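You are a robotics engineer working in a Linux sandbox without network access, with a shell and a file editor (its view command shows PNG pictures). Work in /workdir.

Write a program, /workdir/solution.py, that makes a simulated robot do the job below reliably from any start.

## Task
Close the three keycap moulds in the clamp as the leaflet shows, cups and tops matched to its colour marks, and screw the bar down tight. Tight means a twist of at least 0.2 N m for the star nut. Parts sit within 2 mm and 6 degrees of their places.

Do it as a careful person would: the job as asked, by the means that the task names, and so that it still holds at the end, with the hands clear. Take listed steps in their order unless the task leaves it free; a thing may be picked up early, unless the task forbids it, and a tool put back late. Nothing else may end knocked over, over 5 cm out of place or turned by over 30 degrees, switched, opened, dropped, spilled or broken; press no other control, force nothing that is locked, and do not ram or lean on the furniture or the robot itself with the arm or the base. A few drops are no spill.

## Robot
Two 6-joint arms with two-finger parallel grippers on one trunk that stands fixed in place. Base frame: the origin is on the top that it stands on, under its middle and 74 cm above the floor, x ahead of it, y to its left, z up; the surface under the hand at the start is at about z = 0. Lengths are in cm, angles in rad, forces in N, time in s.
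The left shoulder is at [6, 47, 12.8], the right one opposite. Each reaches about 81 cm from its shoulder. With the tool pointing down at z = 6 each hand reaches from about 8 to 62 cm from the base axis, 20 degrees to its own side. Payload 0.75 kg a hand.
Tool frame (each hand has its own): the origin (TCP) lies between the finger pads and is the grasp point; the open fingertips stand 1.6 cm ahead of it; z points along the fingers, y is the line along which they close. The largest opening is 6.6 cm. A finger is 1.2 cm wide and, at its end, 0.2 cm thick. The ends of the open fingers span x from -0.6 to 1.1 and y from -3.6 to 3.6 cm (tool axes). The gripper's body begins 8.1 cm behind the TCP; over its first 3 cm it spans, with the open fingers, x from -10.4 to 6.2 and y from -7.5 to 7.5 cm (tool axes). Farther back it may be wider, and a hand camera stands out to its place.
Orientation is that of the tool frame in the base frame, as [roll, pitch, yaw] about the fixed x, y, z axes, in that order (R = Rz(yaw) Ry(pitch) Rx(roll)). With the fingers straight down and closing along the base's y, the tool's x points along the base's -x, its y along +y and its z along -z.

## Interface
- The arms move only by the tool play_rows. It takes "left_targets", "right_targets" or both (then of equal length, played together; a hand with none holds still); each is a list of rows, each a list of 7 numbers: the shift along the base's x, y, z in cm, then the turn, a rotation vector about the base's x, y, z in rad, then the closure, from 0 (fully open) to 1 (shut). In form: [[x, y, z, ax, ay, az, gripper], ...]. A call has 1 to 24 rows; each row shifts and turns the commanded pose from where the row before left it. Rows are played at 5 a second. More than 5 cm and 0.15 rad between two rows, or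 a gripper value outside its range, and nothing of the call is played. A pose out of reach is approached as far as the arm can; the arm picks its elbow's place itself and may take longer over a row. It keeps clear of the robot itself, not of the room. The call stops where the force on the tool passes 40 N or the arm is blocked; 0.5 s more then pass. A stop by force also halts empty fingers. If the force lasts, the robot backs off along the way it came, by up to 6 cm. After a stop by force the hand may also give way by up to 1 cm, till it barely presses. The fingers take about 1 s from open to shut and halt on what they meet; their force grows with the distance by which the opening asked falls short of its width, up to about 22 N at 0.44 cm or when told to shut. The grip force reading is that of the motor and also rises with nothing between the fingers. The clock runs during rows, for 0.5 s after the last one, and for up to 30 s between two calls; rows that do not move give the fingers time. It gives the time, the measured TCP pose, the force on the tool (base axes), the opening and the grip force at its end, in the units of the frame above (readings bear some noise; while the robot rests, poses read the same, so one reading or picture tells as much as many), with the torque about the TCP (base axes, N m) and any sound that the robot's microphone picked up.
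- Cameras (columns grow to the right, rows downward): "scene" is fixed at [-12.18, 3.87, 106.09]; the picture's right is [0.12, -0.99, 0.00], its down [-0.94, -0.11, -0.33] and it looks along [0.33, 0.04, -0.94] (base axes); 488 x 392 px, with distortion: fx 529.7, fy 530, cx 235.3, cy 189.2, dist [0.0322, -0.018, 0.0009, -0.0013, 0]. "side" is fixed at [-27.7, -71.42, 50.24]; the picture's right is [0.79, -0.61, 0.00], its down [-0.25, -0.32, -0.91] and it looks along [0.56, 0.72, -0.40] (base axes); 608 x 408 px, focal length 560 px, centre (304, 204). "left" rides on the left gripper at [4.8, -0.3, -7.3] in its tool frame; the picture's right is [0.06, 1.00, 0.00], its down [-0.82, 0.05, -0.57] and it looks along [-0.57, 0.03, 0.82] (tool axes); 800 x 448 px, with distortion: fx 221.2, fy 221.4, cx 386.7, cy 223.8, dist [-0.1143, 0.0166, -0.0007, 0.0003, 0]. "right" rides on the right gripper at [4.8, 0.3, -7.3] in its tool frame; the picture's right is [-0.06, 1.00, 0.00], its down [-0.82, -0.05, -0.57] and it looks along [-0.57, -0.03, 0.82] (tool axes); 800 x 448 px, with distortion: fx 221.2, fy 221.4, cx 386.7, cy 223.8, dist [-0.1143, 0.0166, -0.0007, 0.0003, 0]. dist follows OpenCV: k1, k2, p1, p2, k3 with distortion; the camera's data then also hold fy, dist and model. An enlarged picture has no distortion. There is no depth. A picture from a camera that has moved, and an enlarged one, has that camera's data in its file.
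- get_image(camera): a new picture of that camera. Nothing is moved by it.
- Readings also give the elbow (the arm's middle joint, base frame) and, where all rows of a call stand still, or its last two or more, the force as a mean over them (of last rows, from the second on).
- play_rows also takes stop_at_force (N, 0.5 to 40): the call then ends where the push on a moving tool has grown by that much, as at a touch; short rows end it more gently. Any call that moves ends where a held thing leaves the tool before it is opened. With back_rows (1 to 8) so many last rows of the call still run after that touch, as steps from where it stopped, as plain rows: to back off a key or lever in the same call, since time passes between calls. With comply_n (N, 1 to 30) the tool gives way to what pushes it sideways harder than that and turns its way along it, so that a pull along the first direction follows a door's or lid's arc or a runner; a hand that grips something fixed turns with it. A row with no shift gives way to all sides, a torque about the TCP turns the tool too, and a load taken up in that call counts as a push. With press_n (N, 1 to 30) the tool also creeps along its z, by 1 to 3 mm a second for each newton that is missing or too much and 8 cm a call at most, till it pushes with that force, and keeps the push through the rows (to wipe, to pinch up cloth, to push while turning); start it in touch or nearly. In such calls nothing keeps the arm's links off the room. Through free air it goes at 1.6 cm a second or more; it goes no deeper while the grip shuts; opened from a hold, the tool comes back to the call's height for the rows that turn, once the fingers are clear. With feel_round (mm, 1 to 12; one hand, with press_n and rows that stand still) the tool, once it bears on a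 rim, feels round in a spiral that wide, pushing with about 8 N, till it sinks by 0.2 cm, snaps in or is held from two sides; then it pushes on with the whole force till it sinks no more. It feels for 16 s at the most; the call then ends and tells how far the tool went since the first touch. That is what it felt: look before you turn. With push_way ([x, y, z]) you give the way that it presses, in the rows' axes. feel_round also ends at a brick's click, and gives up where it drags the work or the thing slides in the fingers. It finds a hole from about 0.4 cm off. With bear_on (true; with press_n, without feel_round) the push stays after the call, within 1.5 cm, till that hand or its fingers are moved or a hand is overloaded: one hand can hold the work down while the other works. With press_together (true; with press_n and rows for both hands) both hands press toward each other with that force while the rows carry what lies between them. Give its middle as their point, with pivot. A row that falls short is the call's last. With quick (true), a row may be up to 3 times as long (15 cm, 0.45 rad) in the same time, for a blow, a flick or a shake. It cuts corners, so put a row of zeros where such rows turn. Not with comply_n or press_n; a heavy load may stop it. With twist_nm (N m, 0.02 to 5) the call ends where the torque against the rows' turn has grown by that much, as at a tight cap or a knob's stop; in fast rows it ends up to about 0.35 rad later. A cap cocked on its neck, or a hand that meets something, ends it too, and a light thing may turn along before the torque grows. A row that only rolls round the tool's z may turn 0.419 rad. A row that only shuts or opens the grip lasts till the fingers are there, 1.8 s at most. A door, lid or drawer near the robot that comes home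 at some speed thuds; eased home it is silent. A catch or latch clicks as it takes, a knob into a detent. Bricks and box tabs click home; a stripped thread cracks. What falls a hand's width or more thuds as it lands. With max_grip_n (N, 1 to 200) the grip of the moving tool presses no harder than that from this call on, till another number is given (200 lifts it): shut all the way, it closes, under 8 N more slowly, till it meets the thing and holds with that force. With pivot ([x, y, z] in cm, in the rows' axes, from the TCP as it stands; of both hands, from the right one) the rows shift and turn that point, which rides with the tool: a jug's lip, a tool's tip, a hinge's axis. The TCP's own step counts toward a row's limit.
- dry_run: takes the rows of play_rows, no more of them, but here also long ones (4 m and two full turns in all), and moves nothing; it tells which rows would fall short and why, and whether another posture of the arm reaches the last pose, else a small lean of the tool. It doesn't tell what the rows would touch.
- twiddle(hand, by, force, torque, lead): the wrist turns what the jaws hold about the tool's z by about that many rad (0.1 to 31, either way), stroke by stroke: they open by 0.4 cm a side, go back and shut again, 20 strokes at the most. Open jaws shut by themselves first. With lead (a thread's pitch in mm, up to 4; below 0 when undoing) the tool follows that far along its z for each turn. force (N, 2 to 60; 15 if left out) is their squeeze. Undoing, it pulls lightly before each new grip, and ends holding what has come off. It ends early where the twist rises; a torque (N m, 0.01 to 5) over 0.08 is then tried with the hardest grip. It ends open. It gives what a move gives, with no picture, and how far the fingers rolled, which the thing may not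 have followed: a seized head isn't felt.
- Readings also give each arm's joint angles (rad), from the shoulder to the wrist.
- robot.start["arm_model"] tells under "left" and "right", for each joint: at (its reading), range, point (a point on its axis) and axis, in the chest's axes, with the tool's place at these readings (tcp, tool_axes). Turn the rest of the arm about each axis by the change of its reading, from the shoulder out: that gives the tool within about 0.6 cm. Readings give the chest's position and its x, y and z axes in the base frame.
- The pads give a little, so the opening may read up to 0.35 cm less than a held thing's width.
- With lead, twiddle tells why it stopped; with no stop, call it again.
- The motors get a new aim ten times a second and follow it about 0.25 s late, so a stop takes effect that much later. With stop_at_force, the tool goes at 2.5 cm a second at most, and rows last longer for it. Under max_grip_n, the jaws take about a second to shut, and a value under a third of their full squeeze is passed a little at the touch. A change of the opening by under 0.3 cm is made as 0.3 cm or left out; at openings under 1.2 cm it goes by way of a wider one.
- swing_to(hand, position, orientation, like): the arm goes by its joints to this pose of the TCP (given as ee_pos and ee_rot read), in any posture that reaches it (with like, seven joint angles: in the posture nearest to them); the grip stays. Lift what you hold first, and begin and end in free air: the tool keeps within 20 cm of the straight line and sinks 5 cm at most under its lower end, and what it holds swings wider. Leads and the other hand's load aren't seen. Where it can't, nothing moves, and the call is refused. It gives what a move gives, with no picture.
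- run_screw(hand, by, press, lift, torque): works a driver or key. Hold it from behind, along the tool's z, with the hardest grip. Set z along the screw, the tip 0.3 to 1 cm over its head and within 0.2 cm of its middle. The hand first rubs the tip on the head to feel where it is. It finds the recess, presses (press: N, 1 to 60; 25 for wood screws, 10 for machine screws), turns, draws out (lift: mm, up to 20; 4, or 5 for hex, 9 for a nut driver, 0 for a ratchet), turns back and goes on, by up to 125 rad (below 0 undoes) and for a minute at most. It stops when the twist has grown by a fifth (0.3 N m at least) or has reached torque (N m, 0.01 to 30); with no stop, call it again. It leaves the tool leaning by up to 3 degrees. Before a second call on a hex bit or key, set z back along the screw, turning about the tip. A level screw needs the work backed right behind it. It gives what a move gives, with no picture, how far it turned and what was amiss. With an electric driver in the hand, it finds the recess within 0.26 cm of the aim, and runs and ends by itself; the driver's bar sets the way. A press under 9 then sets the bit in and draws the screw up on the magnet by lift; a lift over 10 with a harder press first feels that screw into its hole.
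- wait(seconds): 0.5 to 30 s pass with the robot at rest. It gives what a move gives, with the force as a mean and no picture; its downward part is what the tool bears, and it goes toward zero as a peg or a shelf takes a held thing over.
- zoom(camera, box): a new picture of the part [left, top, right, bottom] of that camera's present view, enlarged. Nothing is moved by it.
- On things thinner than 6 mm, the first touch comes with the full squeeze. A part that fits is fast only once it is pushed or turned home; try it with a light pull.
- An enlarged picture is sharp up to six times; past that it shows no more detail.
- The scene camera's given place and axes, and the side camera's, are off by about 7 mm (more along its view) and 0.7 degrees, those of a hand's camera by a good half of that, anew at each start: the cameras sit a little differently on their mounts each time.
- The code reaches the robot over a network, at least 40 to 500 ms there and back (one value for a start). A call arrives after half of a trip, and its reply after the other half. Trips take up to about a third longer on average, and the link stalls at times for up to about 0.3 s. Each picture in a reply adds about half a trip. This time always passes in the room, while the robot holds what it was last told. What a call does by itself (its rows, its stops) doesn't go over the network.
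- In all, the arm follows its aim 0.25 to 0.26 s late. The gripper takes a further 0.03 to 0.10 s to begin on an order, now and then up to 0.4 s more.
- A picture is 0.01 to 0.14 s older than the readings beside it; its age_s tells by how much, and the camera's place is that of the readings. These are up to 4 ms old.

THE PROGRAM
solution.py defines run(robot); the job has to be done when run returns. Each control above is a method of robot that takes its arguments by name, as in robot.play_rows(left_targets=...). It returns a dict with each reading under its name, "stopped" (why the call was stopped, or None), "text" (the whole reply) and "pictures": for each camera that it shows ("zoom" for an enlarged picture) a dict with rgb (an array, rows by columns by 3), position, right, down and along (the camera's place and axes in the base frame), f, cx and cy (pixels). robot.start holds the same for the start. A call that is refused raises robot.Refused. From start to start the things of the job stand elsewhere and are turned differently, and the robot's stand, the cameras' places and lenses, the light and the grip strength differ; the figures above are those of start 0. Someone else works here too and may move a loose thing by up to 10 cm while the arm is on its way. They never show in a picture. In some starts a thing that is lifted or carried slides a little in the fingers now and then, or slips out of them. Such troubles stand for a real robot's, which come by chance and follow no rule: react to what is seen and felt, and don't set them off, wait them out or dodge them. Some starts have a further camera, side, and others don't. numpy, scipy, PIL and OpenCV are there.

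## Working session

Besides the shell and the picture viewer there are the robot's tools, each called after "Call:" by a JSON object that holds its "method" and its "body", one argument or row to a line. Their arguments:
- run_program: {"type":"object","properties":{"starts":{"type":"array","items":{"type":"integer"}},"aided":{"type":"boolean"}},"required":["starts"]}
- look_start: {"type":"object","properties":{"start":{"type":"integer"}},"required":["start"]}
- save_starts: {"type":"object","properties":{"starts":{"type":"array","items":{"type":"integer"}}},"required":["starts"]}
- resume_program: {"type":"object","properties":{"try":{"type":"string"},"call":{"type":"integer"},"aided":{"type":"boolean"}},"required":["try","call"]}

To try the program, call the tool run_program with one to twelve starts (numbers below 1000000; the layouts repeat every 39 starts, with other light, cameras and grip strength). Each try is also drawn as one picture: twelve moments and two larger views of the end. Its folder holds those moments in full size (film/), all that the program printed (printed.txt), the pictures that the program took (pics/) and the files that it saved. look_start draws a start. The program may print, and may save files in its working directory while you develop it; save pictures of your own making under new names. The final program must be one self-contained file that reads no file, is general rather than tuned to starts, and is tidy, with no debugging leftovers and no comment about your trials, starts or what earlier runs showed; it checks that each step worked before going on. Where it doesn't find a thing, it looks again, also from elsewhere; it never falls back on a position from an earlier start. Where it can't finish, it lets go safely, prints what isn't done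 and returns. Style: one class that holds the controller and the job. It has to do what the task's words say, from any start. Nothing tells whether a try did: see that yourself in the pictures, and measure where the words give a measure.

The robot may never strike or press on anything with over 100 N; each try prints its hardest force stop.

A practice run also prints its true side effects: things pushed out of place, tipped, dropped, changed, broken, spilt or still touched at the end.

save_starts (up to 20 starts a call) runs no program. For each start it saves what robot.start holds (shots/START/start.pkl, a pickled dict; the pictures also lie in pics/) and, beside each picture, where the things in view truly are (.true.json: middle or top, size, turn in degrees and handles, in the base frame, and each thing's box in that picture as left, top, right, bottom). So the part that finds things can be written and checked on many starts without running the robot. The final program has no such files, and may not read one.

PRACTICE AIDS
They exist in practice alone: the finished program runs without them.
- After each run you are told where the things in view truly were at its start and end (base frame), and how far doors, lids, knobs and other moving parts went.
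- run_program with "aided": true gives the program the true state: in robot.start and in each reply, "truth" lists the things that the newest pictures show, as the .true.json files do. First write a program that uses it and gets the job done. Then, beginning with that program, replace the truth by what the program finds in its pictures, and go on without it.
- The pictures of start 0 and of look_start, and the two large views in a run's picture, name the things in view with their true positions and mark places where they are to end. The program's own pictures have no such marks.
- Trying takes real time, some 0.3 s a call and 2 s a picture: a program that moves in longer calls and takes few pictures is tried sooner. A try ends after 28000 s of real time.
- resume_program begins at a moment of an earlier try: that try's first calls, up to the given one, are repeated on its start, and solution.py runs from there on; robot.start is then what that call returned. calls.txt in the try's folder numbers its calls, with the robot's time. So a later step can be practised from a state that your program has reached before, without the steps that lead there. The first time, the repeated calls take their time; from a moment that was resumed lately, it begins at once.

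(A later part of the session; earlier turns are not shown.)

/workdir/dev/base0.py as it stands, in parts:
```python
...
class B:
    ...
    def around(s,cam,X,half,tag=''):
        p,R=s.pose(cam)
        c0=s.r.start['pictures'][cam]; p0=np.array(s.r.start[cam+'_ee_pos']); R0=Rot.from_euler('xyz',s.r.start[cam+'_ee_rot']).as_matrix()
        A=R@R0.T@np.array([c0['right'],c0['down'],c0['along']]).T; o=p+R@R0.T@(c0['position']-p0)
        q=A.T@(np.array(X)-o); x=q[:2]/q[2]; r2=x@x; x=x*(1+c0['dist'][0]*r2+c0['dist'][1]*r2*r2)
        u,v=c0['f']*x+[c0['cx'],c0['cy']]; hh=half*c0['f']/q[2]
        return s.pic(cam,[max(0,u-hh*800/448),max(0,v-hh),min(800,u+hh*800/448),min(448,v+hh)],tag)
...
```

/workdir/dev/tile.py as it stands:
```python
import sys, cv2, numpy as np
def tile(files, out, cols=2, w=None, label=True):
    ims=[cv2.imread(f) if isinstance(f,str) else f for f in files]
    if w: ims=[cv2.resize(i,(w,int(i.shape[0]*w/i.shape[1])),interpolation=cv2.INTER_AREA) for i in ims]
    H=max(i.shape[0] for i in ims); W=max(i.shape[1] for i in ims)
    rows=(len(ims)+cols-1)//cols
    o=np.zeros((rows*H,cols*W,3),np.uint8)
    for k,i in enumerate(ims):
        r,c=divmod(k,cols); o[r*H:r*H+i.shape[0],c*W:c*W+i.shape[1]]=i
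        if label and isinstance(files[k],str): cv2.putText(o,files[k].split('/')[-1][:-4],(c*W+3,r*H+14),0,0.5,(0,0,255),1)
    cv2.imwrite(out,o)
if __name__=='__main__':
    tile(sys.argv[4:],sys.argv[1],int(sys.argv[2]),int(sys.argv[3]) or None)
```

Call:
{"method": "run_program", "body": {
  "starts": [0]
}}

```text
start 0: the program ran to its end; ended at 86 s after 59 calls; force stops 0; side effects: none; picture: runs/007_start0/film.png
truly, at the start (base frame, cm): mould clamp middle [22.4, 1.2, 3.5], turned -83.0 degrees; mould cup middle [14.8, 19.9, 1.4], turned 65.0 degrees; mould cup middle [25.2, 21.3, 1.4], turned 45.0 degrees; mould cup middle [30.7, 34.8, 1.4], turned 29.0 degrees; stem core middle [8.3, -0.5, 1.2], turned 116.0 degrees; stem core middle [6.0, 11.1, 1.2], turned 48.0 degrees; stem core middle [13.4, -16.3, 1.2], turned 111.0 degrees; mould top middle [13.9, -25.1, 0.8], turned -84.0 degrees; mould top middle [39.1, -17.4, 0.8], turned -39.0 degrees; mould top middle [23.4, -16.9, 0.8], turned -98.0 degrees; pressure bar middle [32.6, 6.7, 0.5], turned -92.0 degrees; star nut middle [12.1, 8.0, 0.7], turned 99.0 degrees; star nut middle [43.6, -30.4, 0.7], turned -6.0 degrees; mould leaflet middle [47.8, 19.9, 13.3], turned -94.0 degrees; green t-shirt middle [69.6, -30.0, 0.2], its own corners (two of the hem, then the upper outer ends) [[87.9, -16.5, 0.2], [87.8, -43.4, 0.5], [60.9, -50.9, 0.3], [60.9, -9.1, 0.3]], the middle of its top edge [53.6, -30.0, 0.2], 100% lying open; volume knob middle [34.2, 45.1, 0.8], turned -90.0 degrees
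truly, at the end (base frame, cm): mould clamp middle [22.4, 1.2, 3.5], turned -83.0 degrees; mould cup middle [14.8, 19.9, 1.4], turned 65.0 degrees; mould cup middle [25.2, 21.3, 1.4], turned 45.0 degrees; mould cup middle [30.7, 34.8, 1.4], turned 29.0 degrees; stem core middle [8.3, -0.5, 1.2], turned 116.0 degrees; stem core middle [6.0, 11.1, 1.2], turned 48.0 degrees; stem core middle [13.4, -16.3, 1.2], turned 111.0 degrees; mould top middle [13.9, -25.1, 0.8], turned -84.0 degrees; mould top middle [39.1, -17.4, 0.8], turned -39.0 degrees; mould top middle [23.4, -16.9, 0.8], turned -98.0 degrees; pressure bar middle [32.6, 6.7, 0.5], turned -92.0 degrees; star nut middle [12.1, 8.0, 0.7], turned 99.0 degrees; star nut middle [43.6, -30.4, 0.7], turned -6.0 degrees; mould leaflet middle [47.8, 19.9, 13.3], turned -94.0 degrees; pad keycap middle [29.4, 45.1, 0.6], turned -88.0 degrees; pad switch middle [19.8, 45.1, 0.8], turned -94.0 degrees
```

```bash
cd /workdir; ls runs/007_start0/pics/*zoom.png | xargs -n1 basename | tr '\n' ' '; python3 dev/tile.py dev/t.png 3 0 $(ls runs/007_start0/pics/*zoom.png | head -5)
```

```text
006_zoom.png 007_zoom.png 009_zoom.png 014_zoom.png 016_zoom.png 020_zoom.png 022_zoom.png 025_zoom.png 027_zoom.png 030_zoom.png 032_zoom.png 036_zoom.png 038_zoom.png 041_zoom.png 045_zoom.png 046_zoom.png 048_zoom.png 049_zoom.png 050_zoom.png 053_zoom.png 054_zoom.png 056_zoom.png 057_zoom.png 062_zoom.png 065_zoom.png 067_zoom.png 070_zoom.png 072_zoom.png 
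```

View /workdir/dev/t.png

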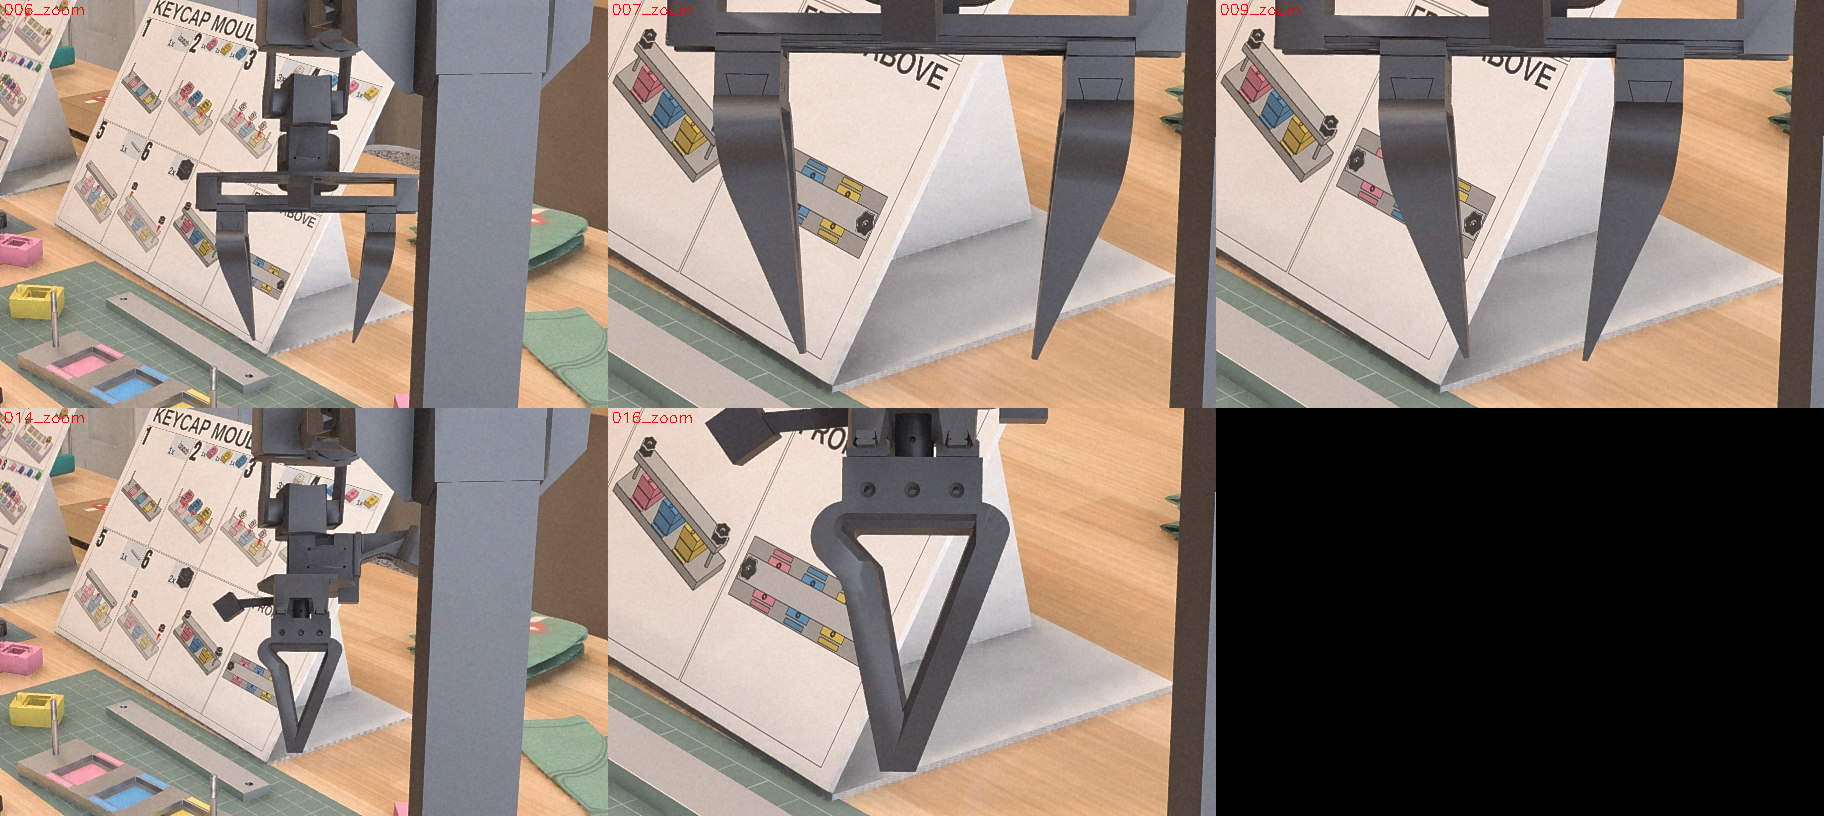

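```bash
cd /workdir; P=runs/007_start0/pics; python3 dev/tile.py dev/t.png 3 640 $P/0{22,25,30,32,36,41,62,67,72}_zoom.png;  python3 dev/tile.py dev/t2.png 3 640 $P/0{45,46,48,49,50,53,54,56,57}_zoom.png
```

```text
(no output)
```

View /workdir/dev/t.png

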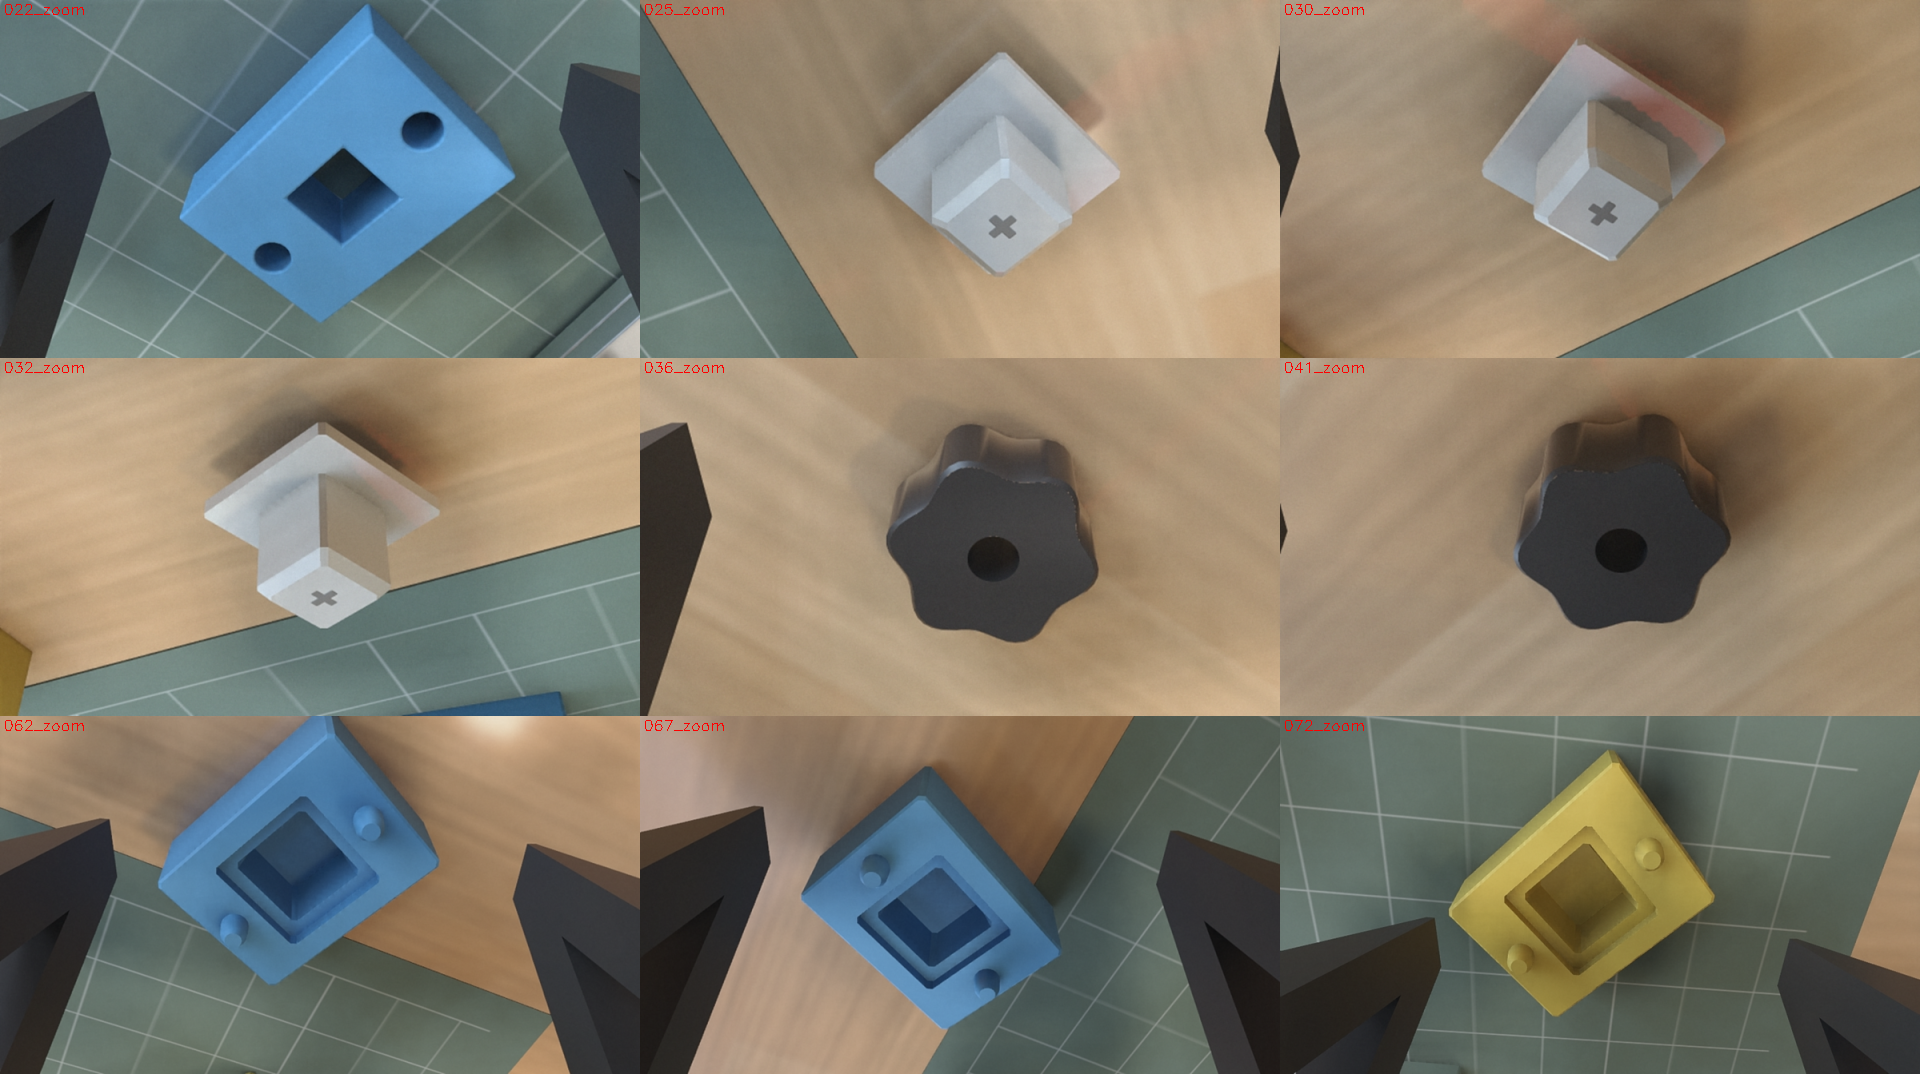

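View /workdir/dev/t2.png

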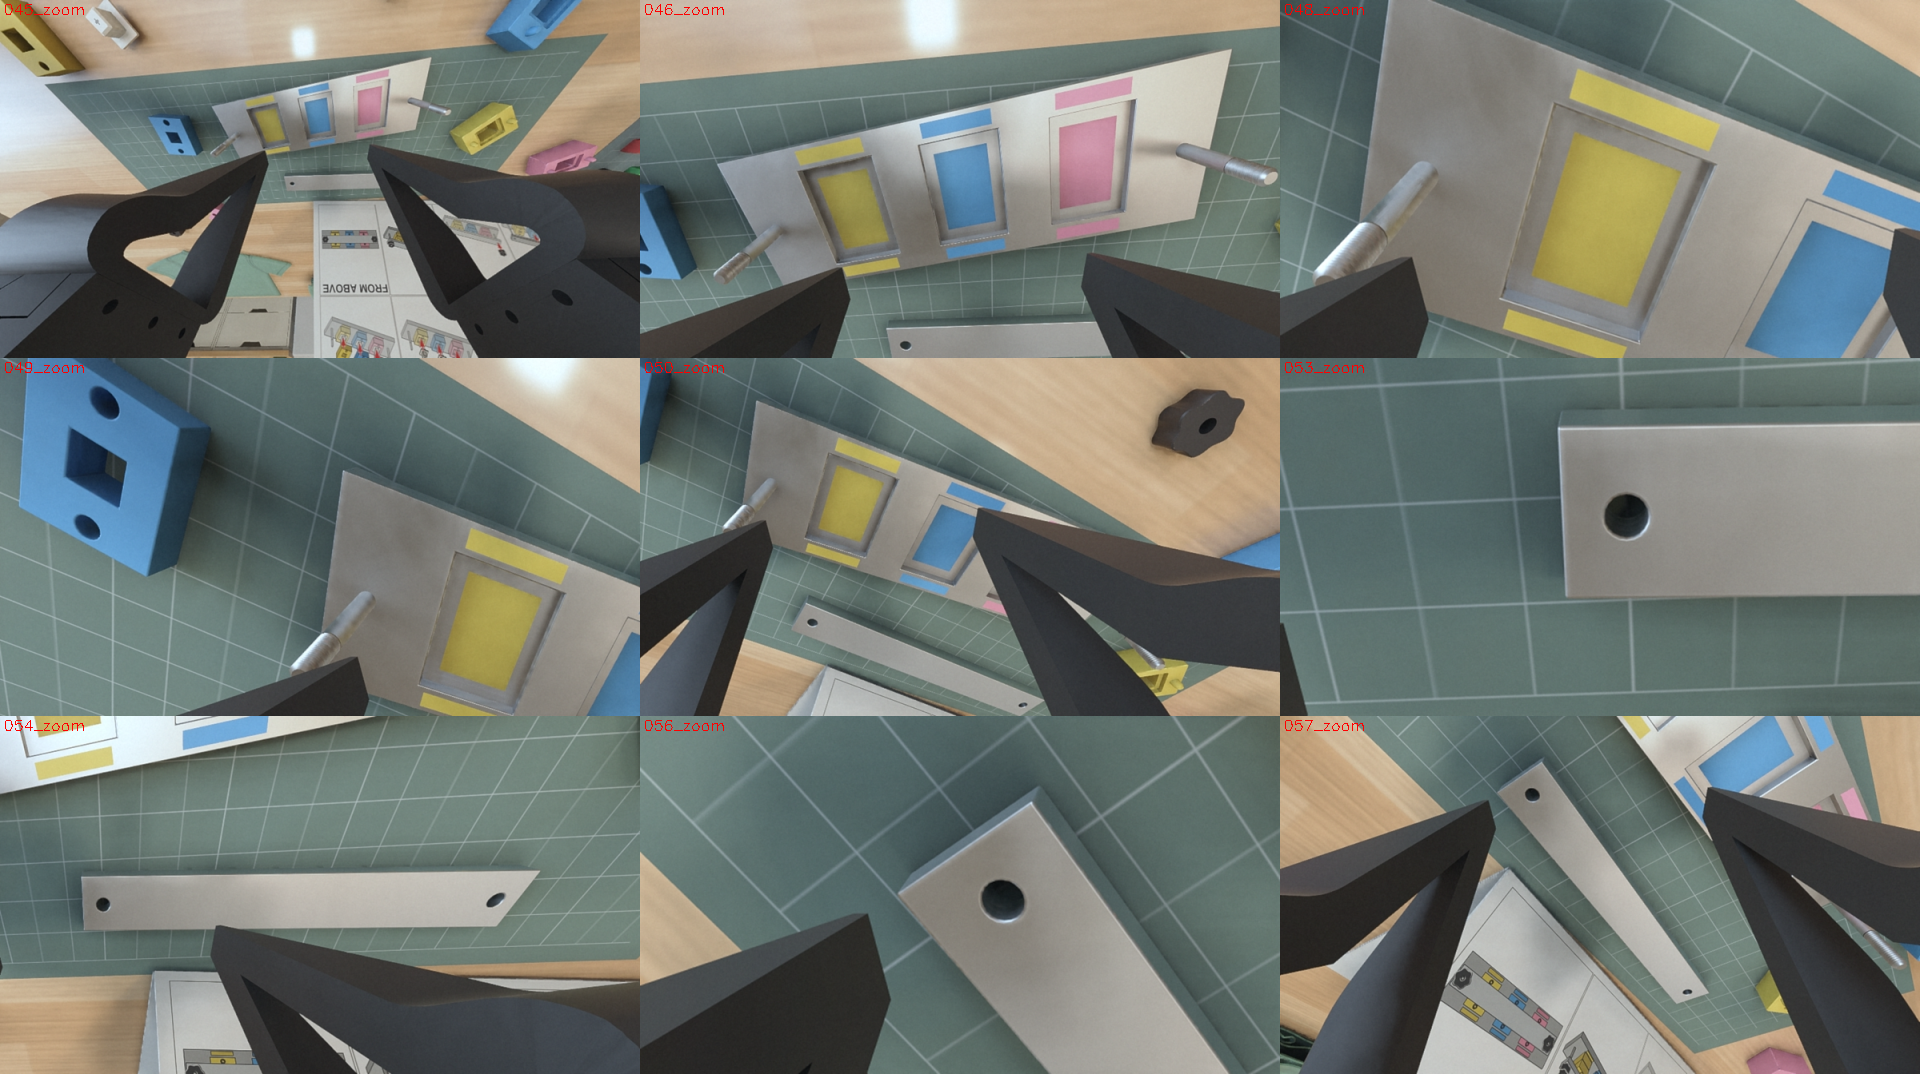

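```bash
cd /workdir; cat > dev/vis.py <<'E'
from types import SimpleNamespace as Record

import cv2
import numpy as np
from scipy.spatial.transform import Rotation


# ---------------------------------------------------------------- poses (4 x 4, cm)

def pose(position=(0, 0, 0), rotation=None):
    matrix = np.eye(4)
    matrix[:3, 3] = position
    if rotation is not None:
        matrix[:3, :3] = rotation
    return matrix


def turn(vector):
    return Rotation.from_rotvec(vector).as_matrix()


def turn_of(matrix):
    return Rotation.from_matrix(matrix[:3, :3]).as_rotvec()


def upright(x, y, z=0.0, yaw=0.0):
    return pose((x, y, z), turn((0, 0, yaw)))


def inverse(matrix):
    back = matrix[:3, :3].T
    return pose(-back @ matrix[:3, 3], back)


def carry(matrix, points):
    return np.asarray(points, float) @ matrix[:3, :3].T + matrix[:3, 3]


def yaw_of(matrix):
    return np.arctan2(matrix[1, 0] - matrix[0, 1], matrix[0, 0] + matrix[1, 1])


def length(vector):
    return float(np.linalg.norm(vector))


def unit(vectors):
    return vectors / np.maximum(np.linalg.norm(vectors, axis=-1, keepdims=True), 1e-9)


# ---------------------------------------------------------------- shapes

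def loft(levels, at=(0.0, 0.0), corner=0.0, lobes=None, cut=False):
    """A solid (or a cut) through levels of (z, half x, half y); with lobes it is round or a star."""
    return Record(levels=np.array(levels, float), at=np.array(at, float), corner=corner, lobes=lobes, cut=cut)


def outline(piece, level):
    z, half_x, half_y = level
    if piece.lobes is not None:
        angle = np.linspace(0, 2 * np.pi, 72 if piece.lobes else 20, endpoint=False)
        radius = half_x + piece.lobes * np.cos(6 * angle)
        flat = np.c_[radius * np.cos(angle), radius * np.sin(angle)]
    else:
        quarter = np.array([[half_x, half_y - piece.corner], [half_x - piece.corner, half_y]])
        half = np.vstack([quarter, quarter[::-1] * [-1, 1]])
        flat = np.vstack([half, -half])[::1 if piece.corner else 2]
    return np.c_[flat + piece.at, np.full(len(flat), z)]


def along(start, end, spacing, count=None):
    """Points on a straight edge, kept off its ends, each with the edge's direction."""
    span = length(end - start)
    count = int(span / spacing) if count is None else count
    share = (np.arange(count)[:, None] + 1) / (count + 1)
    return np.hstack([start + share * (end - start), np.tile(unit(end - start), (count, 1))])


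def shape(pieces, spacing, marks=(), counts=None):
    edges = []
    cnt = []
    def add(a, b, n=None):
        e = along(a, b, spacing, n if counts is None else counts[len(cnt)])
        cnt.append(len(e)); edges.append(e)
    for piece in pieces:
        rings = [outline(piece, level) for level in piece.levels]
        for ring in rings:
            for i in range(len(ring)):
                if piece.lobes is not None:
                    edges.append(np.r_[ring[i], unit(ring[(i + 1) % len(ring)] - ring[i - 1])][None])
                else:
                    add(ring[i - 1], ring[i])
        if piece.lobes is None:
            for lower, upper in zip(rings, rings[1:]):
                for a, b in zip(lower, upper):
                    add(a, b)
    for a, b in marks:
        add(np.array(a, float), np.array(b, float), 3)
    edges = np.vstack(edges)
    return Record(pieces=[p for p in pieces if len(p.levels) > 1], points=edges[:, :3], ways=edges[:, 3:], counts=cnt)


def inside(form, points):
    solid = np.zeros(len(points), bool)
    for piece in form.pieces:
        skin = 0.012 if piece.cut else -0.012
        z = piece.levels[:, 0]
        near = np.flatnonzero((points[:, 2] > z[0] - skin) & (points[:, 2] < z[-1] + skin))
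        x, y = (points[near, :2] - piece.at).T
        half_x = np.interp(points[near, 2], z, piece.levels[:, 1]) + skin
        if piece.lobes is None:
            half_y = np.interp(points[near, 2], z, piece.levels[:, 2]) + skin
            x, y = abs(x), abs(y)
            hit = (x < half_x) & (y < half_y) & (x + y < half_x + half_y - piece.corner)
        else:
            hit = np.hypot(x, y) < half_x + piece.lobes * np.cos(6 * np.arctan2(y, x))
        solid[near[hit]] = not piece.cut
    return solid


RAY = np.r_[np.arange(0.03, 0.4, 0.05), np.arange(0.4, 3.2, 0.14), np.arange(3.2, 9.0, 0.3)]


def seen_edges(form, eye):
    """The edge points that can be seen from eye (both in the shape's frame), with the flanks of round posts."""
    edges = [np.hstack([form.points, form.ways])]
    for piece in form.pieces:
        if piece.lobes == 0 and not piece.cut:
            towards = unit(eye[:2] - piece.at)
            for (z0, r0, _), (z1, r1, _) in zip(piece.levels, piece.levels[1:]):
                if r0 == r1:
                    for side in (r0, -r0):
                        foot = piece.at + side * np.array([-towards[1], towards[0]])
                        edges.append(along(np.r_[foot, z0], np.r_[foot, z1], 0.15, max(2, int(round((z1-z0)/0.15/4))*4)))
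    edges = np.vstack(edges)
    rays = edges[:, None, :3] + RAY[:, None] * unit(eye - edges[:, :3])[:, None]
    hidden = inside(form, rays.reshape(-1, 3)).reshape(len(edges), -1).any(axis=1)
    return edges, ~hidden


# ---------------------------------------------------------------- pictures

def view_of(picture, frame=None):
    """A picture with its camera's pose, given in frame (the base, if there is none)."""
    axes = np.array([picture['right'], picture['down'], picture['along']]).T
    camera = pose(picture['position'], Rotation.from_matrix(axes).as_matrix())
    rgb = np.asarray(picture['rgb'], np.float32)
    return Record(rgb=rgb, tone=np.log(cv2.GaussianBlur(rgb, (0, 0), 0.8) + 20), f=picture['f'],
                  centre=np.array([picture['cx'], picture['cy']]) - 0.5,
                  camera=camera if frame is None else inverse(frame) @ camera,
                  free=np.ones(rgb.shape[:2], np.uint8))


def project(view, points):
    local = carry(inverse(view.camera), points)
    depth = np.maximum(local[..., 2:], 0.05)
    return view.f * local[..., :2] / depth + view.centre, depth[..., 0]


def edges_in(view, form, place):
    """The shape's visible edge points in a view: in the shape's frame, their pixels and normals."""
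    edges, vis = seen_edges(form, carry(inverse(place), view.camera[:3, 3]))
    pixels, depth = project(view, carry(place, edges[:, :3]))
    way = project(view, carry(place, edges[:, :3] + 0.01 * edges[:, 3:]))[0] - pixels
    height, width = view.free.shape
    keep = vis & (depth > 1) & (pixels > 3).all(axis=1) & (pixels < [width - 4, height - 4]).all(axis=1)
    keep &= np.linalg.norm(way, axis=1) * depth / view.f > 0.003
    keep[keep] = view.free[pixels[keep, 1].astype(int), pixels[keep, 0].astype(int)] > 0
    view.keep = keep
    return edges[keep, :3], pixels[keep], unit(way[keep])[:, ::-1] * [1, -1]


def steps_across(view, pixels, normals, reach):
    """Where the colour steps along each normal: the offsets (px) and the strengths (0 where none)."""
    offsets = np.arange(-reach - 1, reach + 2)
    line = pixels[:, None] + offsets[:, None] * normals[:, None]
    profile = 0
    for side in (-2, 0, 2):
        at = (line + side * normals[:, None, ::-1] * [1, -1]).astype(np.float32)
        profile = profile + cv2.remap(view.tone, at, None, cv2.INTER_LINEAR, borderMode=cv2.BORDER_REPLICATE) / 3
    slope = np.linalg.norm(profile[:, 2:] - profile[:, :-2], axis=2)
    before, here, after = slope[:, :-2], slope[:, 1:-1], slope[:, 2:]
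    peak = (here >= before) & (here > after)
    shift = 0.5 * (before - after) / np.minimum(before - 2 * here + after, -1e-6)
    return offsets[2:-2] + np.where(peak, shift, 0), np.where(peak, here ** 2 / (here ** 2 + 0.05 ** 2), 0)


def pick_steps(offsets, strengths, expected, width):
    score = strengths * np.exp(-0.5 * ((offsets - expected[:, None]) / width) ** 2)
    rows, best = np.arange(len(score)), score.argmax(axis=1)
    return offsets[rows, best], strengths[rows, best], score[rows, best]


def fit(views, form, place, slack=0.3, trust=(1.0, 1.0, 1.0, 0.1, 0.1, 0.1)):
    """Moves the shape, from up to slack cm off, onto the pictures' edges. trust: the spread of the given pose."""
    start, prior = place, np.diag(1 / np.square(trust))
    normal, quality, count = prior, 0.0, 0
    for stage in (1.0, 0.6, 0.35, 0.2, 0.0, 0.0):
        found = []
        for view in views:
            points, pixels, normals = edges_in(view, form, place)
            if len(points) > 3:
                scale = view.f / np.median(project(view, carry(place, points))[1])
                width = max(stage * slack * scale, 1.3)
                found.append((view, points, pixels, normals, width,
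                              *steps_across(view, pixels, normals, int(2 * width) + 3)))
        if not found:
            break
        for _ in range(4):
            normal, scores = prior.copy(), []
            pull = prior @ np.r_[start[:3, 3] - place[:3, 3], turn_of(start @ inverse(place))]
            for view, points, pixels, normals, width, offsets, strengths in found:
                world = carry(place, points)
                now, depth = project(view, world)
                expected = ((now - pixels) * normals).sum(axis=1)
                offset, strength, score = pick_steps(offsets, strengths, expected, width)
                miss = offset - expected
                weight = strength / (1 + (miss / (0.6 * width)) ** 2) ** 2 / (2.0 * width) ** 2
                tip = -((now - view.centre) * normals).sum(axis=1)
                slope = np.c_[view.f * normals, tip] / depth[:, None] @ view.camera[:3, :3].T
                rows = np.hstack([slope, np.cross(world - place[:3, 3], slope)])
                normal += rows.T @ (rows * weight[:, None])
                pull += rows.T @ (weight * miss)
                scores.append(score)
            step = np.linalg.solve(normal, pull)
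            place = pose(place[:3, 3] + step[:3], turn(step[3:]) @ place[:3, :3])
            quality, count = np.concatenate(scores).mean(), sum(map(len, scores))
    return Record(place=place, quality=quality, count=count, spread=np.sqrt(np.diag(np.linalg.inv(normal))))


def edge_maps(view, shrink):
    """How well the picture, made smaller, shows an edge in each of twelve directions."""
    small = cv2.resize(view.tone, None, fx=shrink, fy=shrink, interpolation=cv2.INTER_AREA)
    small = cv2.GaussianBlur(small, (0, 0), 0.7)
    dx, dy = (cv2.Sobel(small, cv2.CV_32F, i, 1 - i) / 4 for i in (1, 0))
    xx, xy, yy = (dx * dx).sum(axis=2), (dx * dy).sum(axis=2), (dy * dy).sum(axis=2)
    total = xx + yy + 0.06 ** 2
    maps = []
    for angle in np.arange(12) * np.pi / 12:
        agree = ((xx - yy) * np.cos(2 * angle) + 2 * xy * np.sin(2 * angle)) / total
        agree = np.maximum(agree, 0) ** 2 * (0.6 + 0.4 * total / (total + 0.25 ** 2))
        maps.append(cv2.GaussianBlur(agree.astype(np.float32), (0, 0), 0.8))
    return maps


def sweep(view, form, places, reach, detail=12.0, keep=3):
    """Tries each of the poses, shifted across the picture by up to reach cm; gives the best few."""
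    middle, depth = project(view, places[0][:3, 3])
    shrink = min(1.0, detail * depth / view.f)
    span = int(reach * view.f / depth * shrink) + 1
    maps = [np.pad(m, span) for m in edge_maps(view, shrink)]
    limit = np.array(maps[0].shape[::-1]) - 2 * span - 1
    results = []
    for place in places:
        _, pixels, normals = edges_in(view, form, place)
        if len(pixels) < 20:
            continue
        cells = np.clip(np.rint((pixels + 0.5) * shrink - 0.5), 0, limit).astype(int)
        bins = np.rint(np.arctan2(normals[:, 1], normals[:, 0]) * 12 / np.pi).astype(int) % 12
        spots = np.unique(np.c_[cells, bins], axis=0)
        total = sum(maps[k][v:v + 2 * span + 1, u:u + 2 * span + 1] for u, v, k in spots) / len(spots)
        v, u = np.unravel_index(total.argmax(), total.shape)
        middle, depth = project(view, place[:3, 3])
        shift = (np.array([u, v]) - span) / shrink * depth / view.f
        moved = pose(place[:3, 3] + view.camera[:3, :2] @ shift, place[:3, :3])
        results.append((total[v, u], moved))
    results.sort(key=lambda result: -result[0])
    return results[:keep]
E
cat > dev/draw.py <<'E'
from vis import *
def overlay(view, items, scale=1):
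    im=np.ascontiguousarray(view.rgb.astype(np.uint8)[...,::-1])
    im[view.free==0]=(im[view.free==0]*0.6+np.array([60,0,60])).astype(np.uint8)
    if scale!=1: im=cv2.resize(im,None,fx=scale,fy=scale,interpolation=cv2.INTER_CUBIC)
    for form,place in items:
        pts,px,nm=edges_in(view,form,place)
        if len(px)==0: continue
        off,st=steps_across(view,px,nm,5)
        o,s,sc=pick_steps(off,st,np.zeros(len(px)),1.3)
        for p,q in zip(px,sc):
            c=(0,255,0) if q>0.4 else (0,0,255)
            cv2.circle(im,tuple(np.rint(((p+0.5)*scale-0.5)*8).astype(int)),8,c,-1,cv2.LINE_AA,3)
    return im
E
cat > dev/dims.py <<'E'
import pickle, sys, json
from vis import *; from draw import *; from tile import tile
from scipy.optimize import least_squares
np.set_printoptions(precision=3, suppress=True, linewidth=200)
def sq(l): return [(z,h,h) for z,h in l]
def top(p,c=None):
    return shape([loft([(0,1.8,2.4),(1.6,1.8,2.4)]),loft(sq([(0,p['s0']),(1.6,p['s'])]),cut=True)]+[loft(sq([(0,p['r']),(1.6,p['r'])]),(0,s*p['y']),lobes=0,cut=True) for s in(1,-1)],0.15,counts=c)
def cup(p,c=None):
    h,b=p['h'],p['b']
    return shape([loft([(p['b0'],1.8,2.4),(h-b,1.8,2.4),(h,1.8-b,2.4-b)],corner=p['c']),
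      loft(sq([(p['zr'],p['r']),(h,p['r'])]),corner=p['rc'],cut=True),loft(sq([(p['zc'],p['c0']),(p['zr'],p['c1'])]),corner=p['cc'],cut=True)]+
      [loft(sq([(h,p['pr']),(p['pz'],p['pr']),(2.8,p['pt'])]),(0,s*p['y']),lobes=0) for s in(1,-1)],0.15,counts=c)
def core(p,c=None):
    a,b,z=p['xa'],p['xb'],p['H']
    m=[]
    for s in(1,-1):
        for t in(1,-1): m+=[((s*b,t*b,z),(s*a,t*b,z)),((s*b,t*b,z),(s*b,t*a,z))]
        m+=[((s*a,-b,z),(s*a,b,z)),((-b,s*a,z),(b,s*a,z))]
    return shape([loft(sq([(0,p['b0']),(p['z0'],p['b1'])]),corner=0.08),loft(sq([(p['z0'],1.2),(p['z1'],1.2)]),corner=p['fc']),loft(sq([(p['z1'],p['s']),(p['z2'],p['s']),(z,p['t'])]),corner=p['sc'])],0.12,marks=m,counts=c)
def nut(p,c=None):
    return shape([loft(sq([(0.03,p['R']),(p['z'],p['R']),(1.3,p['R1'])]),lobes=p['a']),loft(sq([(0,p['r']),(1.3,p['r'])]),lobes=0,cut=True)],0.15,counts=c)
def bar(p,c=None):
    return shape([loft([(0,11.3,1.5),(1,11.3,1.5)])]+[loft(sq([(0,p['r']),(1,p['r'])]),(s*p['x'],0),lobes=0,cut=True) for s in(1,-1)],0.3,counts=c)
def clamp(p,c=None):
    h=p['h']; P=[loft([(0,11.5,3.5),(h,11.5,3.5)])]
    for k in(-1,0,1):
        x=k*p['x']
        P+=[loft([(p['z'],p['a'],p['b']),(h,p['a'],p['b'])],(x,0),cut=True),loft([(p['z'],p['pa'],p['pb'])],(x,0))]+[loft([(h,p['sa'],p['sb'])],(x,s*p['sy'])) for s in(1,-1)]
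    P+=[loft(sq([(h,p['r']),(p['zt'],p['r']),(7,p['rt'])]),(s*p['sx'],0),lobes=0) for s in(1,-1)]
    return shape(P,0.25,counts=c)
M={'top':(top,dict(s=0.7,s0=0.7,r=0.33,y=1.8)),
'cup':(cup,dict(h=2.2,b=0.05,b0=0.05,c=0.08,zr=1.95,r=1.25,rc=0.08,zc=1.0,c0=0.7,c1=0.92,cc=0.08,pr=0.28,pz=2.6,pt=0.17,y=1.8)),
'core':(core,dict(xa=0.21,xb=0.065,H=2.3,b0=0.6,b1=0.75,z0=0.6,z1=0.85,fc=0.08,s=0.65,z2=2.15,t=0.53,sc=0.06)),
'nut':(nut,dict(R=1.28,R1=1.24,z=1.25,a=0.12,r=0.33)),
'bar':(bar,dict(r=0.38,x=10.2)),
'clamp':(clamp,dict(h=1.2,x=6,z=0.6,a=1.87,b=2.47,pa=1.3,pb=1.85,sa=1.6,sb=0.3,sy=3.0,r=0.3,zt=6.85,rt=0.2,sx=10.2))}
TR={'top':[(23.4,-16.9,-98),(13.9,-25.1,-84)],'core':[(13.4,-16.3,111),(8.3,-.5,116)],'nut':[(43.6,-30.4,-6),(12.1,8,99)],'clamp':[(22.4,1.2,-83)],'bar':[(32.6,6.7,-92)],'cup':[(14.8,19.9,65),(25.2,21.3,45)]}
def load(f):
    p=json.load(open(f+'.json')); p['rgb']=cv2.imread(f+'.png')[...,::-1]; return p
if __name__=='__main__':
    name=sys.argv[1]; fn,par=M[name]
    try: par.update(json.load(open(f'dim_{name}.json')))
    except Exception: pass
    for a in sys.argv[2:]:
        k,v=a.split('='); par[k]=float(v)
    L=[e for e in pickle.load(open('../runs/007_start0/log.pkl','rb')) if e['tag']==name]
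    V=[]
    for e in L:
        v=view_of(e['pic']); t=min(TR[name],key=lambda t:np.hypot(*(np.array(t[:2])-e['state'][e['cam']+'_ee_pos'][:2])))
        V.append((v,t,2.0))
    ex={'top':[('007',0),('007',1)],'core':[('007',0),('008',1)],'cup':[('008',0),('008',1),('006',1)],'nut':[('008',1)],'clamp':[('005',0),('006',0)],'bar':[('006',0)]}[name]
    for f,i in ex: V.append((view_of(load(f'../runs/004_start0/pics/{f}_zoom')),TR[name][i],2.0))
    form=fn(par); poses=[]
    for v,t,re in V:
        if name not in('nut',): v.free=cv2.erode((v.rgb.max(axis=2)>75).astype(np.uint8)|cv2.morphologyEx((v.rgb.max(axis=2)>75).astype(np.uint8),cv2.MORPH_CLOSE,np.ones((61,61))),np.ones((7,7)))
        c=[upright(t[0],t[1],0,np.radians(t[2]+d)) for d in((-6,-3,0,3,6) if name not in('nut',) else range(-30,30,5))]
        if name in('bar','clamp'):
            o=v.camera[:3,3]; c=[pose(o)@pose(rotation=turn(np.radians([a,b,0])))@pose(-o)@q for q in c for a in(-4,-2,0,2,4) for b in(-4,-2,0,2,4)]
        best=max((fit([v],form,fit([v],form,p,0.3).place,0.1) for s,p in sweep(v,form,c,re,keep=5)),key=lambda r:r.quality)
        poses.append(best.place); print(round(best.quality,2),best.count,best.place[:3,3],np.degrees(turn_of(best.place@inverse(upright(0,0,0,np.radians(t[2]))))),best.spread)
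    keys=list(par); cnt=form.counts; par0=dict(par)
    for width in (6,4,3,2,1.5,1.3,1.3):
        form=fn(par,cnt); D=[]
        for (v,_,_),pl in zip(V,poses):
            pts,px,nm=edges_in(v,form,pl); w=max(1.3,width*v.f/project(v,pl[:3,3])[1]/90)
            o,s,sc=pick_steps(*steps_across(v,px,nm,int(2*w)+3),np.zeros(len(px)),w)
            D.append((v.keep.copy(),px+o[:,None]*nm,nm,np.sqrt(s)/(1+(o/w)**2),carry(inverse(pl),v.camera[:3,3])))
        import vis
        def un(x): return dict(zip(keys,x[:len(keys)])),[pose(pl[:3,3]+d[:3],turn(d[3:])@pl[:3,:3]) for pl,d in zip(poses,x[len(keys):].reshape(-1,6))]
        cache={}
        def res(x):
            p,pls=un(x); key=tuple(x[:len(keys)])
            if key not in cache:
                f=fn(p,cnt); ins=vis.inside; vis.inside=lambda f,q:np.zeros(len(q),bool); R=vis.RAY; vis.RAY=R[:1]
                cache[key]=[seen_edges(f,d[4])[0] for d in D]; vis.inside=ins; vis.RAY=R
            out=[(x[:len(keys)]-np.array([par0[k] for k in keys]))*3]
            for (v,_,_),pl,d,E in zip(V,pls,D,cache[key]):
                if len(E)!=len(d[0]): E=np.vstack([E,E])[:len(d[0])]
                out.append(((project(v,carry(pl,E[d[0],:3]))[0]-d[1])*d[2]).sum(1)*d[3])
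            return np.concatenate(out)
        r=least_squares(res,np.r_[[par[k] for k in keys],np.zeros(6*len(V))],loss='cauchy',f_scale=0.7,max_nfev=6)
        par,poses=un(r.x)
    print({k:round(float(v),3) for k,v in par.items()}); json.dump(par,open(f'dim_{name}.json','w'))
    form=fn(par); print([round(fit([v],form,pl,0.02).quality,2) for (v,_,_),pl in zip(V,poses)])
    ims=[]
    for (v,_,_),pl in zip(V,poses):
        im=overlay(v,[(form,pl)],2); px=edges_in(v,form,pl)[1]*2
        a=np.maximum(px.min(0)-20,0).astype(int); b=(px.max(0)+20).astype(int); im=im[a[1]:b[1],a[0]:b[0]]
        k=min(600/im.shape[1],450/im.shape[0]); ims.append(cv2.resize(im,None,fx=k,fy=k,interpolation=cv2.INTER_AREA))
    tile(ims[-6:],f'o_{name}.png',3)
E
cd dev; for n in top cup core; do time python3 dims.py $n; done
```

```text
0.75 264 [ 23.278 -16.597   0.151] [ 0.657  0.643 -0.028] [0.011 0.013 0.021 0.006 0.005 0.003]
0.81 290 [ 22.905 -16.638   0.201] [ 1.653  0.402 -0.167] [0.01  0.009 0.018 0.005 0.005 0.003]
0.91 282 [ 23.821 -16.453  -0.203] [ 0.555 -0.462 -0.301] [0.242 0.257 0.226 0.009 0.008 0.009]
0.91 284 [ 14.195 -24.694  -0.18 ] [ 0.43  -0.517 -1.077] [0.177 0.198 0.203 0.009 0.008 0.007]
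{'s': 0.711, 's0': 0.738, 'r': 0.336, 'y': 1.845}
[np.float64(0.87), np.float64(0.92), np.float64(0.93), np.float64(0.93)]
0.68 596 [14.632 19.237 -1.098] [-1.8   -1.266 -1.62 ] [0.012 0.009 0.02  0.004 0.004 0.003]
0.66 604 [14.699 19.041 -1.04 ] [-2.335 -1.273 -1.517] [0.015 0.015 0.021 0.007 0.005 0.003]
0.68 599 [14.66  18.764 -1.014] [-2.914 -1.042 -1.412] [0.009 0.015 0.021 0.004 0.004 0.003]
0.64 547 [25.432 20.51  -0.975] [-3.063 -3.124 -2.041] [0.02  0.02  0.024 0.008 0.009 0.004]
0.69 605 [25.407 20.797 -1.038] [-1.679 -1.711 -2.229] [0.011 0.008 0.02  0.004 0.005 0.002]
0.78 536 [14.625 19.704  0.408] [0.032 0.168 0.498] [0.178 0.381 0.198 0.01  0.011 0.012]
0.75 542 [25.195 21.499  0.197] [ 0.722  0.386 -0.075] [0.245 0.434 0.221 0.01  0.011 0.012]
0.75 542 [25.158 21.435  0.227] [ 0.643  0.324 -0.061] [0.24  0.423 0.215 0.01  0.01  0.011]
{'h': 2.203, 'b': 0.048, 'b0': 0.126, 'c': 0.1, 'zr': 1.887, 'r': 1.24, 'rc': 0.092, 'zc': 0.802, 'c0': 0.745, 'c1': 0.941, 'cc': 0.098, 'pr': 0.297, 'pz': 2.535, 'pt': 0.176, 'y': 1.836}
[np.float64(0.82), np.float64(0.8), np.float64(0.84), np.float64(0.8), np.float64(0.83), np.float64(0.82), np.float64(0.8), np.float64(0.8)]
0.63 282 [ 12.799 -16.189   0.386] [3.545 0.16  0.459] [0.009 0.019 0.035 0.007 0.006 0.006]
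0.61 248 [ 12.939 -15.99    0.376] [ 2.512 -2.826  0.141] [0.02  0.012 0.047 0.007 0.009 0.005]
0.66 279 [ 13.183 -16.037   0.238] [-0.652 -1.233  0.261] [0.017 0.013 0.036 0.006 0.007 0.006]
0.55 266 [ 13.67  -16.293  -0.227] [ 0.382 -0.247  0.161] [0.036 0.026 0.032 0.012 0.011 0.01 ]
0.68 277 [ 14.144 -15.292  -0.443] [ 4.751 -3.137 -2.859] [0.289 0.384 0.343 0.02  0.022 0.025]
0.66 286 [ 8.277 -0.395  0.25 ] [ 2.397 -0.212 -6.228] [0.279 0.557 0.388 0.027 0.026 0.029]
{'xa': 0.191, 'xb': 0.057, 'H': 2.244, 'b0': 0.637, 'b1': 0.591, 'z0': 0.723, 'z1': 0.94, 'fc': 0.071, 's': 0.65, 'z2': 2.089, 't': 0.52, 'sc': 0.07}
[np.float64(0.8), np.float64(0.83), np.float64(0.84), np.float64(0.84), np.float64(0.76), np.float64(0.83)]
real	0m2.363s
user	0m2.824s
sys	0m0.188s

real	0m7.834s
user	0m10.504s
sys	0m0.188s

real	0m3.294s
user	0m4.794s
sys	0m0.072s
```

```bash
cd /workdir/dev; for n in cup core nut bar clamp; do python3 dims.py $n >/dev/null;  python3 dims.py $n | tail -2 | sed 's/np.float64//g'; done; python3 tile.py t.png 1 0 o_core.png o_cup.png
```

```text
{'h': 2.203, 'b': 0.048, 'b0': 0.126, 'c': 0.1, 'zr': 1.887, 'r': 1.24, 'rc': 0.095, 'zc': 0.797, 'c0': 0.747, 'c1': 0.941, 'cc': 0.099, 'pr': 0.298, 'pz': 2.512, 'pt': 0.176, 'y': 1.836}
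[(0.82), (0.8), (0.85), (0.8), (0.83), (0.82), (0.8), (0.8)]
{'xa': 0.191, 'xb': 0.057, 'H': 2.274, 'b0': 0.605, 'b1': 0.736, 'z0': 0.753, 'z1': 0.97, 'fc': 0.073, 's': 0.65, 'z2': 2.12, 't': 0.52, 'sc': 0.071}
[(0.8), (0.83), (0.84), (0.83), (0.76), (0.83)]
{'R': 1.3, 'R1': 1.248, 'z': 1.221, 'a': 0.111, 'r': 0.335}
[(0.79), (0.79), (0.78), (0.84)]
{'r': 0.371, 'x': 10.183}
[(0.89), (0.85), (0.9), (0.78), (0.92)]
{'h': 1.187, 'x': 6.002, 'z': 0.626, 'a': 1.876, 'b': 2.455, 'pa': 1.296, 'pb': 1.898, 'sa': 1.607, 'sb': 0.302, 'sy': 3.003, 'r': 0.304, 'zt': 6.688, 'rt': 0.246, 'sx': 10.204}
[(0.81), (0.8), (0.82), (0.85), (0.71), (0.81), (0.85)]
```

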